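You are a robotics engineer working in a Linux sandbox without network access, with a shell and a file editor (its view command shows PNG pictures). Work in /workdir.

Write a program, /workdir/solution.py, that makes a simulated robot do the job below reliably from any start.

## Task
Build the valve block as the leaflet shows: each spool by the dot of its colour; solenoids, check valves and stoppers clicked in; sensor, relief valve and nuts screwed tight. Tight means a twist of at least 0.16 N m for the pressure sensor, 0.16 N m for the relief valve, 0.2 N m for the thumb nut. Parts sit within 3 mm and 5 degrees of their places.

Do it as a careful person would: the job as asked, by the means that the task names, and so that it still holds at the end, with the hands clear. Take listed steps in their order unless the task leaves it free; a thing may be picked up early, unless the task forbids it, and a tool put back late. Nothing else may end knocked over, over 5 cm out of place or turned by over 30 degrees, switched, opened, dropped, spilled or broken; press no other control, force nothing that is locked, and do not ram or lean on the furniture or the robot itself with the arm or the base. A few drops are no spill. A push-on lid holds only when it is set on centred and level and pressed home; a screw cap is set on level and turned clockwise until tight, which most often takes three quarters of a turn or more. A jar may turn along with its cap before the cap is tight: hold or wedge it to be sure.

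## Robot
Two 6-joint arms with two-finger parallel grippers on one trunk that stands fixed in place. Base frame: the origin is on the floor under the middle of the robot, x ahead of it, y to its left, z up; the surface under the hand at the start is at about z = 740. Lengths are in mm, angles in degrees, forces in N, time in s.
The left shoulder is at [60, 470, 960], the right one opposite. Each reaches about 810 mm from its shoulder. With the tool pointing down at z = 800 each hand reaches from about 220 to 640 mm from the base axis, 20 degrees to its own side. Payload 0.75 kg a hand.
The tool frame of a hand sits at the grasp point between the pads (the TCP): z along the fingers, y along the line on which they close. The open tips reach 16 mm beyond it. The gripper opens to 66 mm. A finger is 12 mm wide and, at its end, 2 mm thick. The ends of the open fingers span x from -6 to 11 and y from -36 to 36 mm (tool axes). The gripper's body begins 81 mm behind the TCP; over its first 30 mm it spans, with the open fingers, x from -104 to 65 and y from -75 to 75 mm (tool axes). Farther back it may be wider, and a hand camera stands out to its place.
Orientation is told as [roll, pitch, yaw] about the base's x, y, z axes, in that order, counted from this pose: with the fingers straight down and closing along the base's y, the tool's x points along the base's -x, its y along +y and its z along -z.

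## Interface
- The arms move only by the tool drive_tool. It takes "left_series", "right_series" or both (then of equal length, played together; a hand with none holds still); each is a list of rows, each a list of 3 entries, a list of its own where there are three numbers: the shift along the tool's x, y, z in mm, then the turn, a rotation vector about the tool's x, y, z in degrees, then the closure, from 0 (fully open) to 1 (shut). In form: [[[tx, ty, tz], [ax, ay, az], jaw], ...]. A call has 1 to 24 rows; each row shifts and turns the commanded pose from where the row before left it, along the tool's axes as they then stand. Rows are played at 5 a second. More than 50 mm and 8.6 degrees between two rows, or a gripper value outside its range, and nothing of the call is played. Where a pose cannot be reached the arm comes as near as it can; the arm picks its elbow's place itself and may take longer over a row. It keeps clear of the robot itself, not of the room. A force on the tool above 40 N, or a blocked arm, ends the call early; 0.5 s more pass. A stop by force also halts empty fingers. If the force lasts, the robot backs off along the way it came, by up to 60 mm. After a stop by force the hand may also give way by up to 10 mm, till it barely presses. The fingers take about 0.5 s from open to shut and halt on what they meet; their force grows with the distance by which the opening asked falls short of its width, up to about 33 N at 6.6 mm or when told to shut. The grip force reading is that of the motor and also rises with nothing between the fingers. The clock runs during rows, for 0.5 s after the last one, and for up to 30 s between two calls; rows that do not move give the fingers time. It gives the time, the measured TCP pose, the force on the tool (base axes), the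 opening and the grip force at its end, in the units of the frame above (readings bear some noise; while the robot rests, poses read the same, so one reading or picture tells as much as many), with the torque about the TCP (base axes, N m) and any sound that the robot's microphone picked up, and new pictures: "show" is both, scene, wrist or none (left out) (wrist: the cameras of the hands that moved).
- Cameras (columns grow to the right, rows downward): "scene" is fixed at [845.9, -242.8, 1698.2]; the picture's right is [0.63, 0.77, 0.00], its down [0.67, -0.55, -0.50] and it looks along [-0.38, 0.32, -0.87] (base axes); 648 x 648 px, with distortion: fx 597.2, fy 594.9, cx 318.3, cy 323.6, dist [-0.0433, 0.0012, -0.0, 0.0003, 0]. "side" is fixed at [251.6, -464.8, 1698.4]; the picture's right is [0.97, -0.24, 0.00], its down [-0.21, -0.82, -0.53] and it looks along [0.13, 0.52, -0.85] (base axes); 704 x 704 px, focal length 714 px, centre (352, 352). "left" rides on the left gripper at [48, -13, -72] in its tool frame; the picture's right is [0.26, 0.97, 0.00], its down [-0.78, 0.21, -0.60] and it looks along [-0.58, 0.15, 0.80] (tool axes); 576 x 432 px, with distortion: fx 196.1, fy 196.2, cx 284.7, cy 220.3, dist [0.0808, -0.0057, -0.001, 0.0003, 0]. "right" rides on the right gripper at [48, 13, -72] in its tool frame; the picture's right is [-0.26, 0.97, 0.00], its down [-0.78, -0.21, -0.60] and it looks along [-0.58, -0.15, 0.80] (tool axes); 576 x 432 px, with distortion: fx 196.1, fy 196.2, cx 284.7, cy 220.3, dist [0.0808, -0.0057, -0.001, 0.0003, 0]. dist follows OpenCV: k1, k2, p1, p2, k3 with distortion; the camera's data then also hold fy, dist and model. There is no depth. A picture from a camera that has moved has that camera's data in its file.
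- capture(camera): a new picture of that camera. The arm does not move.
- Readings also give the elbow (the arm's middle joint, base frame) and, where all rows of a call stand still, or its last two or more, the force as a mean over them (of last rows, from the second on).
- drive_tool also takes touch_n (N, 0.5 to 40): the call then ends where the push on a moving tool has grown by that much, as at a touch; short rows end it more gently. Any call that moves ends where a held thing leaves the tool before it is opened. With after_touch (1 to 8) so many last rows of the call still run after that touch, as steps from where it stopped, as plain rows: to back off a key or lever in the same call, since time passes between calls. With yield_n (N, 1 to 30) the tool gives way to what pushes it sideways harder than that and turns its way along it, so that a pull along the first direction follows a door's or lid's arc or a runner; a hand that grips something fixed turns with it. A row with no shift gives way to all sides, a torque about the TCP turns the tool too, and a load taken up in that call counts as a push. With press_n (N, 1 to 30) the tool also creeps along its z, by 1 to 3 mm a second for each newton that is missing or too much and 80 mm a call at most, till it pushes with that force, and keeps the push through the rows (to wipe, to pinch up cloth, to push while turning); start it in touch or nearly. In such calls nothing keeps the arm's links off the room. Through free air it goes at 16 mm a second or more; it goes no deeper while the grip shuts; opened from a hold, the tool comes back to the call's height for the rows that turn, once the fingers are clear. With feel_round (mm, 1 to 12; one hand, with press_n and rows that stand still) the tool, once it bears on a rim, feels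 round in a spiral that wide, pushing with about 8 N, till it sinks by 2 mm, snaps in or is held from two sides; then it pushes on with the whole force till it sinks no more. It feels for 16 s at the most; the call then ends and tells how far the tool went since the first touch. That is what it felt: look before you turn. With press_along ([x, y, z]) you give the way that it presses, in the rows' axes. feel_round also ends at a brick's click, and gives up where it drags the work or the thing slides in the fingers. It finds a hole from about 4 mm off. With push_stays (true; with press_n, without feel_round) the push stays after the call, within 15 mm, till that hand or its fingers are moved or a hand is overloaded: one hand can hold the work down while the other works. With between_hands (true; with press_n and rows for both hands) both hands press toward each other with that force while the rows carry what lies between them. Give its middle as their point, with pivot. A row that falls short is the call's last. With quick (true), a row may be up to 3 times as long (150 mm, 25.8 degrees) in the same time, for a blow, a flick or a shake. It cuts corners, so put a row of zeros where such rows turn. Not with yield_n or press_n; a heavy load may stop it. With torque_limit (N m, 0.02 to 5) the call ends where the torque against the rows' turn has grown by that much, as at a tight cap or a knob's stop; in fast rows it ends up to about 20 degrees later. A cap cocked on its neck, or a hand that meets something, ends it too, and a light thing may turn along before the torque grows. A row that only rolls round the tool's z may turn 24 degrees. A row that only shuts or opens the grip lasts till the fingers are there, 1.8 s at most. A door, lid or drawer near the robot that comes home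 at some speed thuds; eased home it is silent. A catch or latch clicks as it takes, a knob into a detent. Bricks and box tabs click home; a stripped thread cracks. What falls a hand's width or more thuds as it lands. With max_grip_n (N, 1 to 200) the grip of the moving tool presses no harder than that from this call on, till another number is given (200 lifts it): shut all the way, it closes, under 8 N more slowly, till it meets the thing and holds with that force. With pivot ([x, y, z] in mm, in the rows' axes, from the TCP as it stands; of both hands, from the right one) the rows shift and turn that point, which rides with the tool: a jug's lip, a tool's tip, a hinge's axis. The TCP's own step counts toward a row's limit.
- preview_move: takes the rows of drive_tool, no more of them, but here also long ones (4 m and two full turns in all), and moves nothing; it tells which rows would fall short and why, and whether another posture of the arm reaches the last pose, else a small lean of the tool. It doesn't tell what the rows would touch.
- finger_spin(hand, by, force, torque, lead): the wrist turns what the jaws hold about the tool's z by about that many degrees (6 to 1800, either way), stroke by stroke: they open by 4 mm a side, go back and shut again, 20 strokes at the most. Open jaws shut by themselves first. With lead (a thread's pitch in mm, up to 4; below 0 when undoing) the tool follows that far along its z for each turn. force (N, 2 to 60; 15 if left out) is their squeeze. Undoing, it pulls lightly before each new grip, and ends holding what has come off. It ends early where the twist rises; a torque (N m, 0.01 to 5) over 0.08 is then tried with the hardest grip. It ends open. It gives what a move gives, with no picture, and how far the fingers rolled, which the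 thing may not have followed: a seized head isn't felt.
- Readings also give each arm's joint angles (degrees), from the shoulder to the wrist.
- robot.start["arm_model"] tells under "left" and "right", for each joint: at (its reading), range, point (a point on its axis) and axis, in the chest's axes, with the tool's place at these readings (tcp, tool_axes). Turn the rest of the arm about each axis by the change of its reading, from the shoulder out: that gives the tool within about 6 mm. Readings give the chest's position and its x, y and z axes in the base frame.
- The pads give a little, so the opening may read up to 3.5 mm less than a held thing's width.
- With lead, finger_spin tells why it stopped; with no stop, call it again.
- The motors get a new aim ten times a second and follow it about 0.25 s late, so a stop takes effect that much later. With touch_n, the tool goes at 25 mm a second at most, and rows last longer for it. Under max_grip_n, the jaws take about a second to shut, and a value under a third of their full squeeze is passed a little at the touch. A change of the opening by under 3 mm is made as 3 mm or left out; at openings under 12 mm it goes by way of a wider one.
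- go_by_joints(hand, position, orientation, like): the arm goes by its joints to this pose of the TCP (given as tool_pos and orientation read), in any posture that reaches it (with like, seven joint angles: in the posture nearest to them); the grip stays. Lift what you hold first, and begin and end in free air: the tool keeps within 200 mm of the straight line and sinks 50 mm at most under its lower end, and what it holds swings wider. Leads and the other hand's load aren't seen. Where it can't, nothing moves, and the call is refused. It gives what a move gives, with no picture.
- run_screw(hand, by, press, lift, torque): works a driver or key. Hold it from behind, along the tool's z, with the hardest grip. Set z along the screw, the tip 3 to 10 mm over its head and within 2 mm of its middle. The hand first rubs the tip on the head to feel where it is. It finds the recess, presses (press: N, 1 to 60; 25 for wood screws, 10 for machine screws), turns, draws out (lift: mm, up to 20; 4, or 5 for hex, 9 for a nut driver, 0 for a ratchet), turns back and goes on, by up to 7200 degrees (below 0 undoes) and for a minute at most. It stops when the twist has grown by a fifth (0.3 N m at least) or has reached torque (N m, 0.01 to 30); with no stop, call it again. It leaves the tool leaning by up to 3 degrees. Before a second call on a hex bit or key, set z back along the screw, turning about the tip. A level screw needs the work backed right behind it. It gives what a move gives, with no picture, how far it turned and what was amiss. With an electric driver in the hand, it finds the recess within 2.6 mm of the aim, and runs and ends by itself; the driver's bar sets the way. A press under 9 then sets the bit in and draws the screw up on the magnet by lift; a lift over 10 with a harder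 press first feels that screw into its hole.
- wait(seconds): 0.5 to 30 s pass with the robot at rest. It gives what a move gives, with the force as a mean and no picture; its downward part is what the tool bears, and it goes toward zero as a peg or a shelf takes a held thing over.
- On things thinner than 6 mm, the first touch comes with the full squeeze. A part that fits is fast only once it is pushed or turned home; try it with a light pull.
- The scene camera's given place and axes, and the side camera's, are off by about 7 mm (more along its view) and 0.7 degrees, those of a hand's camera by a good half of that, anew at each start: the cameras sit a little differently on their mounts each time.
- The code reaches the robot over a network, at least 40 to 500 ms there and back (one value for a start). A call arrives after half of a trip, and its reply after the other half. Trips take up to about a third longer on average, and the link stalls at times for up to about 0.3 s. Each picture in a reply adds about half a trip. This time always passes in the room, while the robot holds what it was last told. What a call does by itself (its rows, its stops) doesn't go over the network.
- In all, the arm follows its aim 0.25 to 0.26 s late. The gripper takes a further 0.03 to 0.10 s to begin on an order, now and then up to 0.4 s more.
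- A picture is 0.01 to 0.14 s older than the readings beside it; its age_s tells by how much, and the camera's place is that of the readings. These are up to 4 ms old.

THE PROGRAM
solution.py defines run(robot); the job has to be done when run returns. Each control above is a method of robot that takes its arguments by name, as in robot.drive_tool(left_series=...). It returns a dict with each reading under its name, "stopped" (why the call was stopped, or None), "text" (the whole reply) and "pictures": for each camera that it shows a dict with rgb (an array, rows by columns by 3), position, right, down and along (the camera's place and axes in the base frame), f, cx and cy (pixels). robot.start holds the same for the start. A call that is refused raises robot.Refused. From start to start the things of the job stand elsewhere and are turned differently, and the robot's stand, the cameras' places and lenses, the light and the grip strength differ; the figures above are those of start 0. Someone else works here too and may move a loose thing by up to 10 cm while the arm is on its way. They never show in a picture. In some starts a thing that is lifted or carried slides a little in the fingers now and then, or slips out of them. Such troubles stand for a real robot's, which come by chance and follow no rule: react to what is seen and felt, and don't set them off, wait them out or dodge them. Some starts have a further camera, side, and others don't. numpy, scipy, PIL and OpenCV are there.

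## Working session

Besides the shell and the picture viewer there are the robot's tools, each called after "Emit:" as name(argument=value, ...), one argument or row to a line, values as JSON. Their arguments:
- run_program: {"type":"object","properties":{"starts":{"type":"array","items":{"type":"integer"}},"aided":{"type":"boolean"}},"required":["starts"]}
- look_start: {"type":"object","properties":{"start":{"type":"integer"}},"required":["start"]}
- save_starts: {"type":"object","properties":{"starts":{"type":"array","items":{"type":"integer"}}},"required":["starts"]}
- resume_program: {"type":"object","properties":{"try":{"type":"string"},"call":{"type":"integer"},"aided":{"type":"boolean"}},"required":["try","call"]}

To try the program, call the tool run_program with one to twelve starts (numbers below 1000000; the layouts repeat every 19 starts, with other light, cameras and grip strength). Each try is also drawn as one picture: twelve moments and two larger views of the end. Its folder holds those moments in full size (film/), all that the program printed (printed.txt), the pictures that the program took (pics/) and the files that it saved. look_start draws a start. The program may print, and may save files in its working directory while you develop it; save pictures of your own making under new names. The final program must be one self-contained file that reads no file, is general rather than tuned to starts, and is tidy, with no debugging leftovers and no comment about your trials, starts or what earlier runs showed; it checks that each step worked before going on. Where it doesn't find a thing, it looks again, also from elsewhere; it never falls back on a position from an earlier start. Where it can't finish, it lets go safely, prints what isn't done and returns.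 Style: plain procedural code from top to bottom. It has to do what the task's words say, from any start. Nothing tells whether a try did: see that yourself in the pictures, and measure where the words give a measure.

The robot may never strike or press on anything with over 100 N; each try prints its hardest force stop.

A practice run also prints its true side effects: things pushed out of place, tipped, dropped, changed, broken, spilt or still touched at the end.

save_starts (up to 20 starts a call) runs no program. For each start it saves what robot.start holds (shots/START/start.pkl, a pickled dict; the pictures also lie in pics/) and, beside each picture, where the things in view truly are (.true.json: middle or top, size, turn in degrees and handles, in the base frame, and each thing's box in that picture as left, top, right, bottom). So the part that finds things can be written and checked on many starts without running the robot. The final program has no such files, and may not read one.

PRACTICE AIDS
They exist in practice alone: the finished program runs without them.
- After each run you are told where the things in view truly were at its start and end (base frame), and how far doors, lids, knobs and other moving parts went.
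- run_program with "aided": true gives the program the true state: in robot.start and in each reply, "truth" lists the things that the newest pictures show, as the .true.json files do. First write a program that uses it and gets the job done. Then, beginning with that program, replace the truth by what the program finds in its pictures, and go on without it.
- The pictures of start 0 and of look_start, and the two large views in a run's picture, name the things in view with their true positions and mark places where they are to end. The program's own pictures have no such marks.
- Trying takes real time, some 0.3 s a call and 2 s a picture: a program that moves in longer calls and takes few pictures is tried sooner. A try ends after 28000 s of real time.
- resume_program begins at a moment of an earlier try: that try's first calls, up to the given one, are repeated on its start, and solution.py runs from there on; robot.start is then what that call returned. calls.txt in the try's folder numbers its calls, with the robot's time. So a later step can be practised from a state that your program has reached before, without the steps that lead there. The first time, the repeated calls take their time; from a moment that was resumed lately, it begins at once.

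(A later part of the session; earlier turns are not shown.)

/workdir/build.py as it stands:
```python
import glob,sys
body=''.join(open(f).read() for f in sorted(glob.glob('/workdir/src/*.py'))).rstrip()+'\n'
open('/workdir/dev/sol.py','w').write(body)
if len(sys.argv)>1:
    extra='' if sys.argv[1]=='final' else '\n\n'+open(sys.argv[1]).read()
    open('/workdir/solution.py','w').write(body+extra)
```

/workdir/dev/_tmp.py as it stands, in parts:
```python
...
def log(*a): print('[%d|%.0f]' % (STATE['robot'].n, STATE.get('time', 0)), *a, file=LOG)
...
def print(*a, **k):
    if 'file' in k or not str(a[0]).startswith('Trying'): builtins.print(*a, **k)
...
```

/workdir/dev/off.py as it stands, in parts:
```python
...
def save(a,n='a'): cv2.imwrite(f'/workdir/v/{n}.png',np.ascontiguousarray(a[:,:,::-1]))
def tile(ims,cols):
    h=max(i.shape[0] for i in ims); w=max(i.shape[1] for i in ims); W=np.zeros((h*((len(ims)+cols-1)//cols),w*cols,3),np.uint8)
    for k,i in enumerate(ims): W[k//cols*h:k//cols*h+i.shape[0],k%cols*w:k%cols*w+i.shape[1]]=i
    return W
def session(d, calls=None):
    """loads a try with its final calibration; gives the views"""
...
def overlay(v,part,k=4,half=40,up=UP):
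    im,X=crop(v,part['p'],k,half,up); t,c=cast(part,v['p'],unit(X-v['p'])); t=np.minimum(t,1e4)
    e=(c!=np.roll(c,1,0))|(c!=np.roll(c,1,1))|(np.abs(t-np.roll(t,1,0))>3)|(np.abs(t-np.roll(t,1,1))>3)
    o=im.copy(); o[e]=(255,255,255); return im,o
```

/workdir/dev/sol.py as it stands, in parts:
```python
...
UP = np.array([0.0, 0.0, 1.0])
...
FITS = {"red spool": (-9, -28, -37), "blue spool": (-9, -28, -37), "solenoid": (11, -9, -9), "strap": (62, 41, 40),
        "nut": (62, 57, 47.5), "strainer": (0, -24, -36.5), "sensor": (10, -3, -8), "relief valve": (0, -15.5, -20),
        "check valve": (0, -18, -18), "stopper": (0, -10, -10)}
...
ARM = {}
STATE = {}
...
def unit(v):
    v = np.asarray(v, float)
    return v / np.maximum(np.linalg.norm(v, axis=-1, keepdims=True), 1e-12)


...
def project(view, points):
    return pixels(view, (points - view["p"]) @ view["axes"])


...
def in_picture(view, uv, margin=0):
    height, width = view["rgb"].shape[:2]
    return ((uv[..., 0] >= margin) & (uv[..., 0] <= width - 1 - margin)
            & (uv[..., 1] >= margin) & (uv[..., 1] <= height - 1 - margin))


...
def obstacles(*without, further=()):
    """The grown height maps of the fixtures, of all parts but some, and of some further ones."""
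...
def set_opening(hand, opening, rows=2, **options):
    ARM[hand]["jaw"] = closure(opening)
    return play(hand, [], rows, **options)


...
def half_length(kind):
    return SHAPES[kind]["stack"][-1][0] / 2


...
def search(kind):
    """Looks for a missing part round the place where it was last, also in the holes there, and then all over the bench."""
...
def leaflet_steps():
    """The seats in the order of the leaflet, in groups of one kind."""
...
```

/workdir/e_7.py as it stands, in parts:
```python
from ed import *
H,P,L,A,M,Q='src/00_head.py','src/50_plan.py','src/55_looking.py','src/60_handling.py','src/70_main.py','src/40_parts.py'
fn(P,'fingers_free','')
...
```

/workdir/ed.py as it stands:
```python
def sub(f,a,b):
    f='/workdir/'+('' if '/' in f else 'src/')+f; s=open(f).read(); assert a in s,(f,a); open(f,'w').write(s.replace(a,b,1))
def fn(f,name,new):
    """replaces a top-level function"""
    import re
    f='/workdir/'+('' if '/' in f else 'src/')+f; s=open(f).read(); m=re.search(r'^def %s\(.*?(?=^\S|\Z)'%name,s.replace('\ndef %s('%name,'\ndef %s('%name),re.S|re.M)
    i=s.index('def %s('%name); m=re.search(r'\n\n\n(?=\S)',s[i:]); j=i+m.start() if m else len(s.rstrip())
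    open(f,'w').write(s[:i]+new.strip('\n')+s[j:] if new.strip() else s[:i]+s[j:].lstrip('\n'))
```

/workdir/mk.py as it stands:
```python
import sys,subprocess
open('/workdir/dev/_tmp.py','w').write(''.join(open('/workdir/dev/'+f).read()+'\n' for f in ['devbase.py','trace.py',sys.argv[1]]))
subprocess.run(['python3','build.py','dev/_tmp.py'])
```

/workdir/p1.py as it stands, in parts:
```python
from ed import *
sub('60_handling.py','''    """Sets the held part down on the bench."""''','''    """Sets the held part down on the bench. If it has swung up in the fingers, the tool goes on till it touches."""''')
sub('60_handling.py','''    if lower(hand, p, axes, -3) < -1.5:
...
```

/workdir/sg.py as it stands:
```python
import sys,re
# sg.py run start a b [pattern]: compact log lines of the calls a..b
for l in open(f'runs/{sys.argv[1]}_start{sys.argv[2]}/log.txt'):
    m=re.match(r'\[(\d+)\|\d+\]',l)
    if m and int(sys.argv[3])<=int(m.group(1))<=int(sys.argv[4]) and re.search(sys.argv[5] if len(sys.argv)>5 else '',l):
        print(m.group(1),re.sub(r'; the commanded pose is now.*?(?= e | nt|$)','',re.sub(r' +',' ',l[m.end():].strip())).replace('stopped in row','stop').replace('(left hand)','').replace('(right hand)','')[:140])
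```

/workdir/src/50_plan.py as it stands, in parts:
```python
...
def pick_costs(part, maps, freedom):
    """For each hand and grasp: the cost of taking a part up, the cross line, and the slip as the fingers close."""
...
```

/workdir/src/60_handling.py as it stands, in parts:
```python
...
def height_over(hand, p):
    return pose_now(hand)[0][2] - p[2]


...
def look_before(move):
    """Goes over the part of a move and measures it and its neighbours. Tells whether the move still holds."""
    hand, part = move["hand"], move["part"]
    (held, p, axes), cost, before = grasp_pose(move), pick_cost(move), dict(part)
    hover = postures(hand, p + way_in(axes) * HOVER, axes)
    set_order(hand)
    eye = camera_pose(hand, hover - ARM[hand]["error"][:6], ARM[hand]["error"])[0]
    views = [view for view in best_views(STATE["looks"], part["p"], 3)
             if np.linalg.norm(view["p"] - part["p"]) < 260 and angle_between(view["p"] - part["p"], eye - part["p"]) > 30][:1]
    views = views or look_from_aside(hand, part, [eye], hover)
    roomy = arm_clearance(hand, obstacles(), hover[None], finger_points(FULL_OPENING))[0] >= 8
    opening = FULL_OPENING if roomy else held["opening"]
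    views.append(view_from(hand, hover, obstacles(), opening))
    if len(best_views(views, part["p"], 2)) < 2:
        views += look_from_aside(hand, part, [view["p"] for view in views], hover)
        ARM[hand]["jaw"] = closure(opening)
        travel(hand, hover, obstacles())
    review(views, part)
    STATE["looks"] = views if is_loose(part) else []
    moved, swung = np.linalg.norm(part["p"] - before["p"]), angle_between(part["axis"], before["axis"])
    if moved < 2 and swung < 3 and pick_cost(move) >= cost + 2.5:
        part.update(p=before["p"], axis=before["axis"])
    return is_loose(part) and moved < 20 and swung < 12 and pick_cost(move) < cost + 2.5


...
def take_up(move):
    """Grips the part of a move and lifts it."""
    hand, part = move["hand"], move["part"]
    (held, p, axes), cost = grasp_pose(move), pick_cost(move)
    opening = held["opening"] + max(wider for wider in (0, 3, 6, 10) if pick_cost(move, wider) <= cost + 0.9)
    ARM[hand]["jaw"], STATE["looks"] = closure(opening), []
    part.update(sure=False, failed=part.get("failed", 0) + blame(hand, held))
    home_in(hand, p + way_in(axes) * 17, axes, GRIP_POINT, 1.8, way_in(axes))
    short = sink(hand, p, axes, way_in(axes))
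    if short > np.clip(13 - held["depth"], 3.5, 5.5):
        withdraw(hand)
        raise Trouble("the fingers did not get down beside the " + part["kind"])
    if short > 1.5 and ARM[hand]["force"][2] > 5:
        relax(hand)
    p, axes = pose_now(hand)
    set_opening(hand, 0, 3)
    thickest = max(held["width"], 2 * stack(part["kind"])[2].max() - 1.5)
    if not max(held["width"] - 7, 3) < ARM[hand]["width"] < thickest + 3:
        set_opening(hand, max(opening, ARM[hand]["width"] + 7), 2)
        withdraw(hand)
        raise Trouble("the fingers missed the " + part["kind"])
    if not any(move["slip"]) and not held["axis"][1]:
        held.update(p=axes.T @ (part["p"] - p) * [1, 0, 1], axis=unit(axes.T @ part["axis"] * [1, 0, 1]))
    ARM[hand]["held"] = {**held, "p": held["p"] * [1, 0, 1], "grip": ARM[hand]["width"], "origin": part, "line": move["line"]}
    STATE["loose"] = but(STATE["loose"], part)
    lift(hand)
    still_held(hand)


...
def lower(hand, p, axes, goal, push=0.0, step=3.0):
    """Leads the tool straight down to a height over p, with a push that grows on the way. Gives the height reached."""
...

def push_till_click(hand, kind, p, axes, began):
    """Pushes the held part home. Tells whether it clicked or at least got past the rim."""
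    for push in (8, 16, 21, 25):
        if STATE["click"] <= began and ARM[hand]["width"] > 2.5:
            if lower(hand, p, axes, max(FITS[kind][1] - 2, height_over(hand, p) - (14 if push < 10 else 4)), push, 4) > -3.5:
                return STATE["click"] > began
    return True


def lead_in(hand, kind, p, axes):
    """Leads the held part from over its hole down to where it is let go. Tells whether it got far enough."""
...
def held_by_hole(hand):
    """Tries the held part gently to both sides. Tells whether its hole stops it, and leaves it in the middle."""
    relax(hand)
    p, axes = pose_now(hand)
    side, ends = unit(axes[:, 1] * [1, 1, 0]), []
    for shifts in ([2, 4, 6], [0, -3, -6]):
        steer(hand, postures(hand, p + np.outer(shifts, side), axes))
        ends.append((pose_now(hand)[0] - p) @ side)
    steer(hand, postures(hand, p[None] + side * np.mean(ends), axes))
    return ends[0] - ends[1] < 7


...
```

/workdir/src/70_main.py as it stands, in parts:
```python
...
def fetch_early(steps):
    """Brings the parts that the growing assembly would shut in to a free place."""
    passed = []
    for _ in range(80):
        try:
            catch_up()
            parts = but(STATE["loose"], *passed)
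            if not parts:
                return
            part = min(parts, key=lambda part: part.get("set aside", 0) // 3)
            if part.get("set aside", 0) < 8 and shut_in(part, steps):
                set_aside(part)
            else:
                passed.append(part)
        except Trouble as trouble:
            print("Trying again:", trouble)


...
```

```bash
cd /workdir; grep -nE "check valve" runs/028_start74/log.txt | head -40 | sed -E 's/ +/ /g' | cut -c1-150; sed -n '/^def pick_costs/,/^def seat_costs/p;/^def plan_push/,$p' src/50_plan.py
```

```text
46:[33|146] loose <check valve 456,-250,749 t79 y-8 sh0.46>
48:[33|146] loose <check valve 569,-369,748 t90 y-141 sh0.58>
53:[33|146] set_aside <check valve 456,-250,749 t79 y-8 sh0.46>
54:[33|146] make_room <check valve 456,-250,749 t79 y-8 sh0.46>
55:[33|146] inspect <check valve 456,-250,749 t79 y-8 sh0.46>
60:[37|188] review [3] <check valve 456,-250,749 t79 y-8 sh0.46>
61:[37|188] measure <check valve 456,-249,748 t76 y-11 sh0.50 sn0.74> 2 e -0.8,-0.6,0.0 t80 y-131
62:[37|188] set_aside <check valve 456,-249,748 t76 y-11 sh0.50>
63:[37|188] make_room <check valve 456,-249,748 t76 y-11 sh0.50>
64:[37|188] TROUBLE the check valve can't be got at
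65:[37|188] set_aside <check valve 456,-249,748 t76 y-11 sh0.50>
66:[37|188] make_room <check valve 456,-249,748 t76 y-11 sh0.50>
67:[37|188] inspect <check valve 456,-249,748 t76 y-11 sh0.50>
70:[39|204] review [2] <check valve 456,-249,748 t76 y-11 sh0.50>
71:[39|204] measure <check valve 456,-250,749 t78 y-4 sh0.47 sn0.78> 2 e -0.1,0.1,-0.9 t80 y-131
72:[39|204] set_aside <check valve 456,-250,749 t78 y-4 sh0.47>
73:[39|204] look_before <right check valve 456,-250,749 b-0E cost 0/34 -> table 277,-589,748>
77:[42|218] review [2] <check valve 456,-250,749 t78 y-4 sh0.47>
78:[42|218] measure <check valve 456,-250,749 t77 y-4 sh0.47 sn0.79> 2 e -0.1,0.0,-1.4 t80 y-131
80:[42|218] take_up <right check valve 456,-250,749 b-0E cost 0/34 -> table 277,-589,748>
84:[45|225] TROUBLE the fingers did not get down beside the check valve
85:[45|225] set_aside <check valve 456,-250,749 t77 y-4 sh0.47>
86:[45|225] look_before <right check valve 456,-250,749 b0E cost 0/35 -> table 277,-589,748>
91:[49|239] review [2] <check valve 456,-250,749 t77 y-4 sh0.47>
92:[49|239] measure <check valve 456,-249,748 t90 y-4 sh0.40 sn0.65> 2 e -0.1,-0.9,-0.2 t80 y-131
94:[49|239] set_aside <check valve 456,-249,748 t90 y-4 sh0.40>
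95:[49|239] make_room <check valve 456,-249,748 t90 y-4 sh0.40>
96:[49|239] TROUBLE the check valve can't be got at
97:[49|239] set_aside <check valve 456,-249,748 t90 y-4 sh0.40>
98:[49|239] make_room <check valve 456,-249,748 t90 y-4 sh0.40>
99:[49|239] inspect <check valve 456,-249,748 t90 y-4 sh0.40>
102:[51|252] review [2] <check valve 456,-249,748 t90 y-4 sh0.40>
103:[51|252] measure <check valve 456,-250,748 t81 y-3 sh0.57 sn0.68> 2 e -0.5,0.3,-0.3 t80 y-131
104:[51|252] set_aside <check valve 456,-250,748 t81 y-3 sh0.57>
105:[51|252] make_room <check valve 456,-250,748 t81 y-3 sh0.57>
106:[51|252] TROUBLE the check valve can't be got at
261:[136|449] measure <check valve 568,-370,749 t90 y-139 sh0.51 sn0.83> 4 e 1.3,0.0,-0.4 t90 y41
262:[136|449] measure <check valve 456,-251,750 t81 y-4 sh0.46 sn0.75> 4 e -0.2,1.6,-1.9 t80 y-131
276:[136|449] loose <check valve 568,-370,749 t90 y-139 sh0.51>
277:[136|449] loose <check valve 456,-251,750 t81 y-4 sh0.46>
def pick_costs(part, maps, freedom):
    """For each hand and grasp: the cost of taking a part up, the cross line, and the slip as the fingers close."""
    kind, table = part["kind"], grasps(part["kind"])
    slips = [(0, 0)]
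    if freedom > 2 and kind != "strap":
        slips += [(0, 7), (0, -7), (0, 14), (0, -14), (0, 21), (0, -21)]
        if abs(part["axis"][2]) < 0.3:
            slips += [(swing * a, shift * b) for swing, shift in ((15, 0), (30, 0), (43, 0), (15, 9), (30, 4)) for a in (1, -1) for b in (1, -1)]
    slips = np.array(list(dict.fromkeys(slips)))
    middle = (np.abs(((table["p"] - [3.5, 0, 9]) * table["axis"]).sum(1)) < 14) & (table["axis"][:, 1] == 0)
    costs, lines = (np.concatenate(column) for column in zip(*(
        grasp_costs(kind, part["p"][None], part["axis"], (table["usual"] | (freedom > 1)) & (middle | (slip[0] == 0)), maps, slip=slip)
        for slip in slips)))
    costs = costs + (np.abs(slips) @ [0.11, 0.25] + 2 * slips.any(1))[:, None, None]
    best = costs.argmin(0)
    return costs.min(0) + part.get("failed", 0), np.take_along_axis(lines, best[None, ..., None], 0)[0], slips[best]


def seat(kind, x, y):
    """A part as it is to sit in the block."""
    half = STRAP_THICKNESS / 2 if kind == "strap" else half_length(kind)
    axis = about(2, STATE["fixture"]["block"][3])[:, 1] if kind == "strap" else UP
    return {"kind": kind, "p": on_fixture("block", [x, y, FITS[kind][2] + half]), "axis": axis}


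def raised_to(seat, height):
    """The middle of a part that stands over its seat with its lower end at some height over the block's top."""
    return seat["p"] + UP * (height - FITS[seat["kind"]][2])


def seat_costs(seat, maps):
def plan_push(part):
    """The best move in which a long part, held by its upper end, pushes a part to where it can be taken up."""
    maps, best = obstacles(part), {"cost": np.inf}
    pushers = [other for other in but(STATE["loose"], part) if 20 < half_length(other["kind"]) < 40]
    sources = [pick_costs(other, obstacles(other), 2) for other in pushers]
    axes = [UP] + [unit(UP + 0.6 * unit((shoulder - part["p"]) * [1, 1, 0])) for shoulder in STATE["shoulder"].values()]
    for gain, way, length in push_goals(part)[:30]:
        for kind, axis in product(sorted({other["kind"] for other in pushers}), axes) if gain + 6 < best["cost"] else ():
            radius, table = stack(kind)[2][0], grasps(kind)
            near = radius + 1 - ((hull_points(part) - part["p"]) @ way).min()
            path = part["p"] * [1, 1, 0] + np.outer(np.linspace(-near - 7, length - near, 5), way)
            path += UP * (TABLE_Z + 4 + radius * np.hypot(*axis[:2]))
            if clearance(maps, path[:, None] + ring(8) * radius).min() < MARGINS[1]:
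                continue
            path += axis * half_length(kind)
            costs, lines = grasp_costs(kind, path, axis, ((GRIP_POINT - table["p"]) * table["axis"]).sum(1) > 4, maps, path=True)
            for other, (source, source_lines, slips) in zip(pushers, sources):
                if other["kind"] == kind and gain + (source + costs).min() < best["cost"]:
                    at = np.unravel_index((source + costs).argmin(), costs.shape)
                    best = {"cost": gain + source[at] + costs[at], "part": other, "hand": list(SIDE)[at[0]], "grasp": at[1],
                            "slip": slips[at], "line": source_lines[at], "pushed": part, "shift": way * length,
                            "path": path[[0, -1]], "end axis": axis, "end line": lines[at]}
    return best
```

```bash
cd /workdir; cat > t83.py <<'E'
import sys; sys.path.insert(0,'dev')
from off import *
V,L=session('runs/028_start74',[36,37,38,39,41,42,48,49]); part={'kind':'check valve','p':np.array([456,-250,749.]),'axis':unit(np.array([1,-.07,.2]))}
ims=[]
for v in V: 
    if in_picture(v,project(v,part['p']),10): a,b=overlay(v,part,3,50); ims+=[a]
save(tile(ims[:6],3))
E
python3 t83.py; sed -n '/^def push_goals/,/^def plan_push/p;/^def tool_cost/,/^def floor_under/p;/^def grasp_costs/,/^def pick_costs/p' src/50_plan.py; python3 sg.py 028 74 42 45 | head -12; for r in 023_start17 025_start36 027_start55 027_start74; do grep -m3 -E "(look_before|push_aside).*check valve" runs/$r/log.txt | cut -c1-120; done
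```

```text
def tool_cost(hand, p, axes, rise, opening, maps, floor):
    """How awkward tool poses are that are reached from above: infinite where they can't be had."""
    q = posture(hand, p, axes)
    good = np.nonzero(slack(hand, q) > 0)[0]
    room = np.full(len(q), -1.0)
    room[good] = np.minimum(slack(hand, q[good]), slack(hand, posture(hand, p[good] + way_in(axes[good]) * rise, axes[good])))
    cost = np.where(room > 0, np.maximum(14 - room, 0) / 5 + np.maximum(25 - q[:, 4], 0) / 8 + np.abs(q[:, 3]) / 70 + np.abs(q[:, 5]) / 250
                    + (angle_between(axes[:, :, 2], -UP) / 35) ** 2 + np.abs(axes[:, 2, 1]) * 6, np.inf)
    good = np.nonzero(room > 0)[0]
    if maps is not None and len(good):
        fingers = (finger_points(0) + opening[good, None, None, None] * np.array([[[0, 0.5, 0]], [[0, -0.5, 0]]])).reshape(len(good), -1, 3)
        fingers = (p[good, None] + fingers @ back(axes[good])).astype(np.float32)
        free = (fingers[..., 2] > height_at(maps[..., 0], fingers) - 0.8).all(1)
        cost[good[~free]], good, fingers = np.inf, good[free], fingers[free]
        if len(good):
            fingers[..., 2] = np.maximum(fingers[..., 2], floor + 9.5)
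            body = arm_clearance(hand, maps, q[good], np.zeros((0, 3)))
            margin = np.minimum(np.maximum(clearance(maps, fingers), 0), np.where(body < 8, body * 0.6, body))
            cost[good] += CRAMPED[np.searchsorted(MARGINS, margin, side="right")]
    return cost


def loosened(held, axis, slip):
    """Grasps in which the closing fingers are to swing a part round by some degrees and to shift it by some mm, and its axis then."""
    swing, shift = slip
    return ({**held, "p": held["p"] + [0, shift, 0], "opening": held["opening"] + 0.7 * abs(swing) + 2 * abs(shift)},
            about(2, swing) @ axis)


def floor_under(p):
def grasp_costs(kind, places, axis, wanted, maps=None, rise=HOVER, slip=(0, 0), path=False):
    """For a part at some places, or along a path of them: the cost of each wanted grasp by each hand, and its cross line."""
    table, axis = loosened(grasps(kind), axis, slip)
    lines, wanted = cross_lines(kind, axis, maps is not None), wanted & (table["opening"] <= FULL_OPENING)
    shift, axes = tool_for({name: table[name][:, None] for name in ("p", "axis", "across")}, np.zeros(3), axis, lines[None])
    kept = np.nonzero((axes[..., 2, 2] < -0.5) & (np.abs(axes[..., 2, 1]) < 0.6) & wanted[:, None])
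    p, axes = (places[:, None] + shift[kept]).reshape(-1, 3), np.tile(axes[kept], (len(places), 1, 1))
    opening = np.tile(table["opening"][kept[0]], len(places))
    costs = np.full((len(places), 2) + shift.shape[:2], np.inf, np.float32)
    floor = floor_under(places[0])
    for k, hand in enumerate(SIDE):
        costs[:, k][:, kept[0], kept[1]] = tool_cost(hand, p, axes, rise, opening, maps, floor).reshape(len(places), -1)
    costs = costs.max(0) if path else costs
    return costs.min(-1) + table["cost"] / 2, lines[costs.argmin(-1)]


def pick_costs(part, maps, freedom):
def push_goals(part):
    """Straight pushes after which a part could be taken up, as cost, direction and length, the best first.

    A lying part rolls square to its axis or slides along it.
    """
    maps, goals, lengths = obstacles(part), [], np.arange(22.0, 130, 12)
    hull = np.maximum(hull_points(part)[::3], [0, -np.inf, TABLE_Z + 5])
    ways = about(2, np.arange(0, 360, 90.0)) @ unit(part["axis"] * [1, 1, 0]) if abs(part["axis"][2]) < 0.7 else ring(12)
    for way in ways:
        costs = []
        for length in lengths:
            if clearance(maps, hull + way * length) >= 0 and length == lengths[len(costs)]:
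                costs.append(min(pick_costs({**part, "p": part["p"] + way * length, "failed": 0}, maps, 2)[0].min(), 30))
        goals += [(np.mean(costs[max(k - 1, 0):k + 2]) + lengths[k] / 30 + 4 * abs(way @ part["axis"]), way, lengths[k])
                  for k in range(len(costs)) if costs[k] < 30]
    return sorted(goals, key=lambda goal: goal[0])


def plan_push(part):
42 . r 13 7.0,-147.5,8.7 m -0.8,-0.4,-0.3 F -2,-0,0 T-0.05 w66.1 PIC
42 review [2] <check valve 456,-250,749 t78 y-4 sh0.47>
42 measure <check valve 456,-250,749 t77 y-4 sh0.47 sn0.79> 2 e -0.1,0.0,-1.4 t80 y-131
42 = look_before True
42 take_up <right check valve 456,-250,749 b-0E cost 0/34 -> table 277,-589,748>
43 . r 6 7.4,-146.5,-18.8 m -0.8,0.4,-0.3 F -3,-1,1 T-0.01 w49.0
44 . r 5 7.7,-145.3,-28.9 m -1.2,1.3,6.5 F -8,-5,16 T0.15 w50.0
45 . r 6 5.2,-145.8,15.6 m -0.4,-0.6,-0.4 F -1,0,-2 T0.01 w49.0
45 TROUBLE the fingers did not get down beside the check valve
45 set_aside <check valve 456,-250,749 t77 y-4 sh0.47>
45 look_before <right check valve 456,-250,749 b0E cost 0/35 -> table 277,-589,748>
[33|204]   look_before <right check valve 456,-249,748 b180E cost 0/31 -> table 361,-476,748>
[37|247]   look_before <right check valve 456,-249,747 b-0E cost 0/30 -> table 361,-476,748>
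[495|1242]  look_before <right check valve 569,-369,748 b-98* cost 0/16 -> table 417,-616,748>
[35|244]   look_before <right check valve 455,-248,748 b180E cost 0/27 -> table 343,-476,748>
[37|257]   look_before <right check valve 455,-248,748 b-0E cost 0/26 -> table 343,-476,748>
[40|275]   look_before <right check valve 455,-249,748 b-0E cost 0/32 -> table 343,-476,748>
[35|233]   look_before <right check valve 455,-249,747 b-0E cost 0/33 -> table 342,-477,748>
[554|1290]  look_before <right check valve 342,-477,748 b-53 cost 0/5 -> seat 418,-154,793>
[574|1328]  look_before <right check valve 568,-369,748 b-90* cost 0/18 -> table 314,-631,748>
[34|205]   look_before <right check valve 456,-250,748 b-0E cost 0/26 -> table 361,-477,748>
[40|255]   look_before <right check valve 455,-251,748 b-0E cost 0/28 -> table 361,-477,748>
[42|262]   look_before <right check valve 456,-249,748 b180E cost 0/31 -> table 277,-337,748>
```

View /workdir/v/a.png

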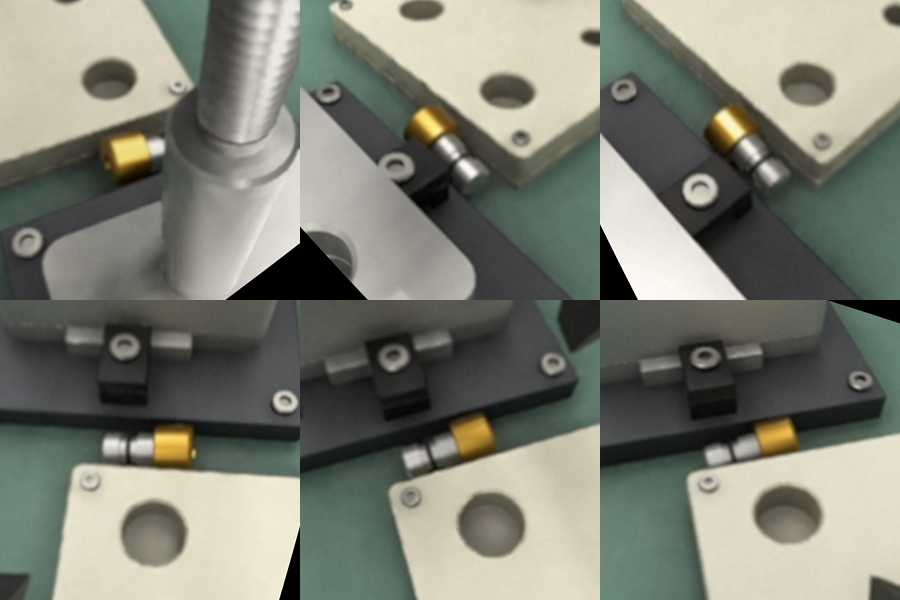

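```bash
cd /workdir; python3 build.py; cat > t84.py <<'E'
import sys; sys.path.insert(0,'dev')
from off import *
V,L=session('runs/028_start74',[36]); STATE['seats']=sum(leaflet_steps(),[]); STATE['fitted']=[]
part=min(STATE['loose'],key=lambda q:np.linalg.norm(q['p']-[456,-250,749])); rng=np.random.default_rng(0); out=[]
t0=time.time()
for k in range(16):
    t,y=np.radians(rng.normal([80,-4],[5,6])); part.update(p=np.array([456,-250,748.5])+rng.normal(size=3)*.7,axis=np.array([np.sin(t)*np.cos(y),np.sin(t)*np.sin(y),np.cos(t)]))
    c,l,s=pick_costs(part,obstacles(part),3); i=np.unravel_index(c.argmin(),c.shape); out.append('%.0f%s'%(c.min(),s[i] if s[i].any() else ''))
print(out,time.time()-t0)
E
python3 t84.py
python3 - <<'E'
from ed import *
sub('50_plan.py','''        if abs(part["axis"][2]) < 0.3:
            slips += [(swing * a, shift * b) for swing, shift in ((15, 0), (30, 0), (43, 0), (15, 9), (30, 4)) for a in (1, -1) for b in (1, -1)]''',
'''        if abs(part["axis"][2]) < 0.4:
            slips += [(swing * a, shift * b) for swing, shift in ((7, 0), (15, 0), (30, 0), (43, 0), (15, 9), (30, 4))
                      for a in (1, -1) for b in (1, -1)]''')
sub('50_plan.py','(middle | (slip[0] == 0))','(middle | (abs(slip[0]) < 10))')
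E
python3 build.py; python3 t84.py; grep -n "CRAMPED =\|MARGINS =" src/*.py
```

```text
['inf', '14', 'inf', 'inf', '15[0 7]', 'inf', '19[ 0 -7]', 'inf', '17[ 0 -7]', '13', 'inf', '15', 'inf', '17[ 0 -7]', '12', '23[ 0 -7]'] 8.010406732559204
['14[7 0]', '14', '15[7 0]', '17[7 0]', '15[0 7]', '16[7 0]', '19[ 0 -7]', '15[7 0]', '17[ 0 -7]', '13', 'inf', '15', 'inf', '17[ 0 -7]', '12', '23[ 0 -7]'] 7.930984735488892
src/15_world.py:6:MARGINS = (0.0, 1.5, 3.0, 5.0, 8.0, 12.0, 18.0)
src/50_plan.py:5:CRAMPED = np.array([np.inf, 8.0, 4.5, 2.2, 0.8, 0.0, 0.0, 0.0])
```

```bash
cd /workdir; python3 - <<'E'
from ed import *
sub('60_handling.py','if moved < 2 and swung < 3 and pick_cost','if moved < 2 and swung < 110 / half_length(part["kind"]) and pick_cost')
sub('70_main.py','part.get("set aside", 0) < 8 and shut_in','part.get("set aside", 0) < 14 and shut_in')
sub('60_handling.py','return ends[0] - ends[1] < 7','return ends[0] - ends[1] < 6')
E
n=$(grep -m1 "TROUBLE the stopper is not" runs/028_start52/log.txt | sed -E 's/\[([0-9]+).*/\1/'); python3 sg.py 028 52 $((n-58)) $((n+1)) | sed -E 's/ T-?0\.[0-9]+//' | cut -c1-110 | head -75
```

```text
657 . r 2 -28.4,-18.0,20.9 m -0.4,-0.1,0.5 F -1,-0,1 w13.3 e 0.0,-0.4,0.8 t0 y148
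658 . r 2 -28.5,-18.2,21.1 m -0.6,-0.3,0.7 F -1,-2,0 w22.3 e 0.2,-0.2,0.6 t0 y148
659 . r 7 -29.5,-18.4,65.5 m -1.3,0.1,-0.5 F 0,-0,-1 w22.3 PIC e 0.0,0.0,0.0 t0 y148
659 best_move [<stopper 357,-125,751 t0 y0 sh0.59>] [<stopper 414,117,798 t0 y0>]
659 = best_move <left stopper 357,-125,751 b-23 cost 0/3 -> seat 414,117,798>
659 look_before <left stopper 357,-125,751 b-23 cost 0/3 -> seat 414,117,798>
660 . l 0 -144.0,462.1,220.9 m -2.0,1.5,-1.8 F 0,0,0 w0.0
661 . r 20 -139.5,-662.8,222.2 m 2.5,-3.5,-0.5 F 2,-0,1 w22.3
662 . l 24 -86.2,-197.4,30.4 m -3.1,-1.5,1.9 F -3,4,1 w66.0
663 . l 1 -86.2,-197.5,30.5 m -3.1,-1.5,1.9 F -2,5,1 w66.0 PIC
664 . l 15 -85.3,-222.9,19.8 m 0.3,0.2,-0.4 F -2,6,-0 w66.0 PIC
664 review [2] <stopper 357,-125,751 t0 y0 sh0.59>
664 measure <stopper 358,-125,751 t0 y0 sh0.65 sn1.03> 2 e -0.7,0.4,0.4 t0 y-81
664 = look_before True
664 take_up <left stopper 358,-125,751 b-23 cost 0/3 -> seat 414,117,798>
665 . l 6 -84.1,-222.5,-10.5 m 0.7,1.0,-2.2 F -1,3,0 w34.0
666 . l 5 -84.6,-223.0,-24.9 m 0.3,0.6,0.5 F 1,-2,0 w34.0
667 . l 3 -85.3,-222.5,-27.6 m -0.4,1.1,-2.2 F 1,-1,3 w13.6
668 . l 6 -84.5,-222.2,15.5 m 0.6,0.3,-1.9 F -0,-0,-1 w13.3 e 0.8,-1.7,3.0 t3 y-85
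668 put_in left <stopper 414,117,798 t0 y0> 0.7,0.7,0.0
669 . l 10 -28.1,18.1,56.9 m 0.9,-0.9,-1.5 F 0,-0,1 w13.3 PIC e 1.1,-1.0,3.5 t3 y-71
669 FREE
669 held_by_hole left
670 . l 1 -27.4,18.5,57.0 m 0.7,0.4,0.1 F 0,-1,1 w13.3 e 1.3,-1.5,3.4 t3 y-71
671 . l 3 -23.2,22.6,56.9 m -0.2,-0.1,-0.1 F -0,0,-0 w13.3 e 1.2,-1.5,3.5 t4 y-71
672 . l 3 -30.2,15.0,57.2 m 1.3,0.9,0.2 F -0,-0,-1 w13.3 e 1.1,-1.0,3.2 t4 y-71
673 . l 1 -25.9,19.8,57.1 m 0.9,0.9,0.1 F 2,-1,-1 w13.3 e 1.8,-0.7,3.3 t4 y-71
673 = held_by_hole False
673 lead_in left stopper 413.1,118.3,829.7
673 find_hole left stopper 413.1,118.3,829.7
674 . l 6 -29.7,18.5,39.2 m -0.8,-0.4,1.8 F 0,0,1 w13.6 e 0.8,-1.6,3.3 t3 y-71
675 . l 7 -28.4,19.6,36.6 m 0.6,0.6,-0.8 F 0,-2,1 w13.6 e 1.3,-1.5,3.8 t4 y-71
676 . l 4 -28.2,19.6,27.7 m 0.8,0.6,1.3 F -2,3,6 w13.6 e 1.0,-0.7,3.7 t4 y-71
676 = find_hole 413.1,118.3,829.7
677 . l 3 -27.6,19.4,27.3 m 1.4,0.4,6.9 F -7,7,23 w13.6 e 0.5,-1.2,3.1 t3 y-71
678 . l 3 -27.6,19.3,27.0 m 1.4,0.3,3.7 F -6,5,33 w13.6 e 0.4,-1.2,3.4 t4 y-71
679 . l 3 -27.9,19.3,26.9 m 1.1,0.3,3.9 F -4,2,29 w13.6 e 0.7,-1.3,3.5 t4 y-71
680 . l 3 -28.2,19.9,26.8 m 0.8,0.9,3.9 F -1,3,5 w13.6 stop 3 : the force on the tool passed its limit at 42 N
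681 . l 0 -28.1,19.7,27.1 m 0.9,0.7,4.2 F -1,1,2 w13.6 e 1.0,-0.6,3.3 t7 y-70
681 = lead_in True
681 held_by_hole left
682 . l 1 -28.2,19.7,27.1 m -0.1,-0.1,0.0 F -0,0,1 w13.6 e 1.2,-0.6,3.3 t7 y-70
683 . l 3 -28.0,20.3,26.9 m -3.8,-3.8,-0.1 F -0,-1,1 w13.6 e 1.0,-1.2,3.5 t7 y-71
684 . l 3 -30.0,18.3,27.0 m 2.7,2.7,0.0 F 0,1,1 w13.6 e 0.8,-1.3,3.5 t7 y-70
685 . l 1 -29.4,19.1,27.0 m -0.4,-0.2,0.0 F -1,1,0 w13.6 e 1.4,-1.0,3.5 t7 y-71
685 = held_by_hole True
686 . l 1 -28.8,19.7,27.0 m 0.6,0.5,0.0 F 0,1,-1 w13.6 e 0.8,-1.6,3.4 t7 y-71
687 . l 2 -28.5,19.8,27.1 m 0.9,0.6,0.1 F -1,0,0 w22.5 e -3.6,1.3,-0.7 t28 y-83
688 . l 7 -27.8,21.1,71.9 m 1.1,1.7,-0.2 F 0,1,-2 w22.5 PIC e -3.0,2.0,4.0 t28 y-84
688 press_home <stopper 414,117,798 t0 y0>
689 . l 4 -26.0,16.7,73.5 m -0.6,1.4,0.5 F -2,2,-0 w0.0 e -3.0,2.0,4.0 t28 y-84
690 . l 6 -25.4,13.7,43.7 m -0.0,-1.6,1.7 F 1,-0,1 w0.0 e -3.0,2.0,4.0 t28 y-84
691 . l 7 -25.0,17.0,39.5 m 0.4,1.7,-2.5 F 0,-1,1 w0.0 e -3.0,2.0,4.0 t28 y-84
692 . l 7 -24.6,16.1,43.6 m 0.8,0.8,1.6 F 0,0,1 w0.0 e -3.0,2.0,4.0 t28 y-84
693 . l 5 -25.3,17.0,33.5 m 0.0,1.6,6.5 F -2,2,18 w0.0 e -2.0,2.0,5.0 t27 y-83
694 . l 3 -24.3,17.8,33.1 m 1.0,2.4,4.6 F -1,1,24 w0.0 e -2.0,2.0,4.0 t25 y-82
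695 . l 3 -24.1,17.5,32.9 m 1.3,2.2,4.8 F -1,2,33 w0.0 e -2.0,2.0,4.0 t25 y-82
696 . l 3 -23.4,16.7,33.9 m 2.0,1.4,6.1 F 1,0,0 w0.0 stop 3 : the force on the tool passed its limit at 45 N (
697 . l 0 -23.4,16.9,33.9 m 1.9,1.5,6.1 F -1,1,-0 w0.0 e -2.0,2.0,4.0 t25 y-82
698 . l 3 -23.2,16.7,33.8 m 2.1,1.4,4.9 F -1,-0,5 w0.0 stop 3 : the force on the tool passed its limit at 49 N
699 . l 0 -23.2,16.6,33.9 m 2.2,1.3,4.9 F 0,0,1 w0.0 e -2.0,2.0,4.0 t23 y-82
700 . l 1 -23.4,16.8,33.9 m -0.2,0.2,0.1 F -1,0,-0 w0.0 e -2.0,2.0,4.0 t24 y-83
701 . l 6 -23.5,16.8,78.2 m -0.1,-0.0,-0.7 F 0,-0,-2 w0.0 e -2.0,2.0,4.0 t24 y-83
701 press_home <stopper 414,117,798 t0 y0>
702 . l 4 -26.7,14.0,72.7 m 0.4,-0.3,-0.3 F -0,0,0 w0.0 e -2.0,2.0,4.0 t24 y-83
703 . l 6 -26.6,14.5,42.3 m 0.4,0.2,0.3 F 0,-1,1 w0.0 e -2.0,2.0,4.0 t24 y-83
704 . l 4 -27.6,12.4,33.3 m -0.5,-1.9,6.3 F -1,2,16 w0.0 e -2.0,1.0,4.0 t19 y-83
705 . l 3 -27.4,12.6,33.1 m -0.4,-1.8,4.8 F -1,1,26 w0.0 e -2.0,1.0,4.0 t19 y-83
706 . l 3 -27.5,12.6,32.8 m -0.5,-1.8,4.7 F -1,-1,37 w0.0 e -2.0,1.0,4.0 t19 y-83
707 . l 0 -27.8,12.8,33.1 m -0.7,-1.6,5.0 F -0,-1,5 w0.0 e -2.0,1.0,4.0 t19 y-83
708 . l 3 -27.4,12.3,33.0 m -0.3,-1.9,4.9 F 0,-1,38 w0.0 e -2.0,1.0,4.0 t19 y-84
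709 . l 0 -27.9,12.6,33.1 m -0.7,-1.7,4.9 F -2,2,7 w0.0 stopped : the force on the tool passed its limit at 40
710 . l 3 -28.0,12.5,33.1 m -0.9,-1.9,5.1 F -0,2,4 w0.0 stop 3 : the force on the tool passed its limit at 44 
711 . l 0 -27.7,12.3,33.4 m -0.7,-2.1,5.3 F -0,0,1 w0.0 e -2.0,1.0,4.0 t19 y-84
712 . l 1 -27.6,12.4,33.4 m 0.1,0.1,-0.0 F -1,0,1 w0.0 e -2.0,1.0,4.0 t18 y-84
```

```bash
cd /workdir; cat > t85.py <<'E'
import sys,re,glob,collections
import numpy as np
np.set_printoptions(precision=2,suppress=True)
R=[];H=collections.defaultdict(list)
pos=lambda x: np.array(re.search(r'\. [lr] \d+ (\S+)',x).group(1).split(','),float)
for d in sorted(glob.glob('runs/02[5-9]_start*')):
    L=open(d+'/log.txt').read().split('\n')
    for i,l in enumerate(L):
        m=re.search(r'take_up <\w+ (\D+) \S+ b(-?\d+)(\S*) cost',l)
        if m and not m.group(3):
            rows=[]
            for x in L[i+1:i+14]:
                if not re.search(r'\] +\. [lr]',x): break
                rows.append(x)
            if len(rows)<4: continue
            e=re.search(r' e (\S+) t',rows[-1])
            if e: R.append(np.r_[pos(rows[-2])-pos(rows[-3]),np.array(e.group(1).split(','),float)])
        m=re.search(r'\] +lead_in \w+ (\D+) \S+?,\S+?,(\S+)',l)
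        if m and m.group(1) in('stopper','solenoid','check valve'):
            j=i
            while j<len(L)-1 and '= lead_in' not in L[j] and 'TROUBLE' not in L[j]: j+=1
            if '= lead_in True' not in L[j]: continue
            rows=[x for x in L[i:j] if re.search(r'\] +\. [lr]',x)]
            if any('click' in x or 'snap' in x for x in rows): continue
            k=j
            while k<len(L)-1 and not re.search(r'best_move|do_step|TROUBLE',L[k]): k+=1
            H[m.group(1)].append('%.1f%s'%(pos(rows[-1])[2]+797.5-float(m.group(2)),'!' if 'TROUBLE' in L[k] else ''))
R=np.array(R); R=R[np.abs(R[:,3:]).max(1)<8]; print(len(R),'d sd',R[:,:3].std(0),'mean',R[:,:3].mean(0),'e sd',R[:,3:].std(0))
for k in range(3):
    big=np.abs(R[:,k])>1.0; print(k,np.polyfit(R[:,k],R[:,3+k],1),big.sum(),np.polyfit(R[big,k],R[big,3+k],1),R[big,3+k].std(),(R[big,3+k]+R[big,k]).std())
for k,v in H.items(): print(k,sorted(v))
E
python3 t85.py
```

```text
751 d sd [0.9  2.9  0.45] mean [ 0.2   0.08 -0.26] e sd [0.92 0.98 1.02]
0 [-0.15 -0.06] 94 [-0.14  0.07] 0.9987934096887424 2.0777693317851322
1 [-0.02 -0.01] 76 [-0.02  0.07] 1.322212611925833 8.928957063298444
2 [-0.88 -0.24] 42 [-0.63  0.29] 1.0775276143269779 0.9417291232071985
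check valve ['-13.9', '-14.4', '-14.9', '-15.0', '-15.1', '-15.5', '-15.6', '-15.6', '-15.6', '-15.7', '-15.7', '-15.8', '-15.9', '-16.2', '-16.2', '-16.2', '-16.3', '-16.3', '-16.3', '-16.3!', '-16.5', '-16.5', '-16.5!', '-16.6', '-16.6', '-16.6', '-16.6', '-16.8', '-16.9', '-16.9', '-17.1', '-17.1', '-17.1', '-17.1', '-17.1', '-17.2', '-17.2', '-17.2', '-17.3', '-17.4', '-17.6!', '-17.7', '-17.7', '-17.8', '-17.9!', '-18.1', '-18.2', '-18.2', '-18.4', '-18.7']
stopper ['-5.1!', '-8.6', '-8.7!', '-8.9']
solenoid ['-5.0', '-5.6!', '-5.9', '-5.9', '-6.2', '-7.1', '-7.2']
```

```bash
cd /workdir; python3 - <<'E'
from ed import *
fn('60_handling.py','push_till_click','''
def push_till_click(hand, kind, p, axes, began):
    """Pushes the held part home. Tells whether it clicked, or else stands so deep in its hole that it may be let go."""
    release = FITS[kind][1]
    for push in (8, 16, 21, 25):
        if STATE["click"] <= began and ARM[hand]["width"] > 2.5:
            if lower(hand, p, axes, max(release - 2, height_over(hand, p) - (14 if push < 10 else 4)), push, 4) > -3.5:
                break
    return STATE["click"] > began or height_over(hand, p) < 0.6 * release
''')
sub('60_handling.py','''    set_opening(hand, 0, 3)
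    thickest''','''    set_opening(hand, 0, 3)
    p = p + UP * height_over(hand, p)
    thickest''')
E
python3 mk.py e0.py
```

```text
(no output)
```

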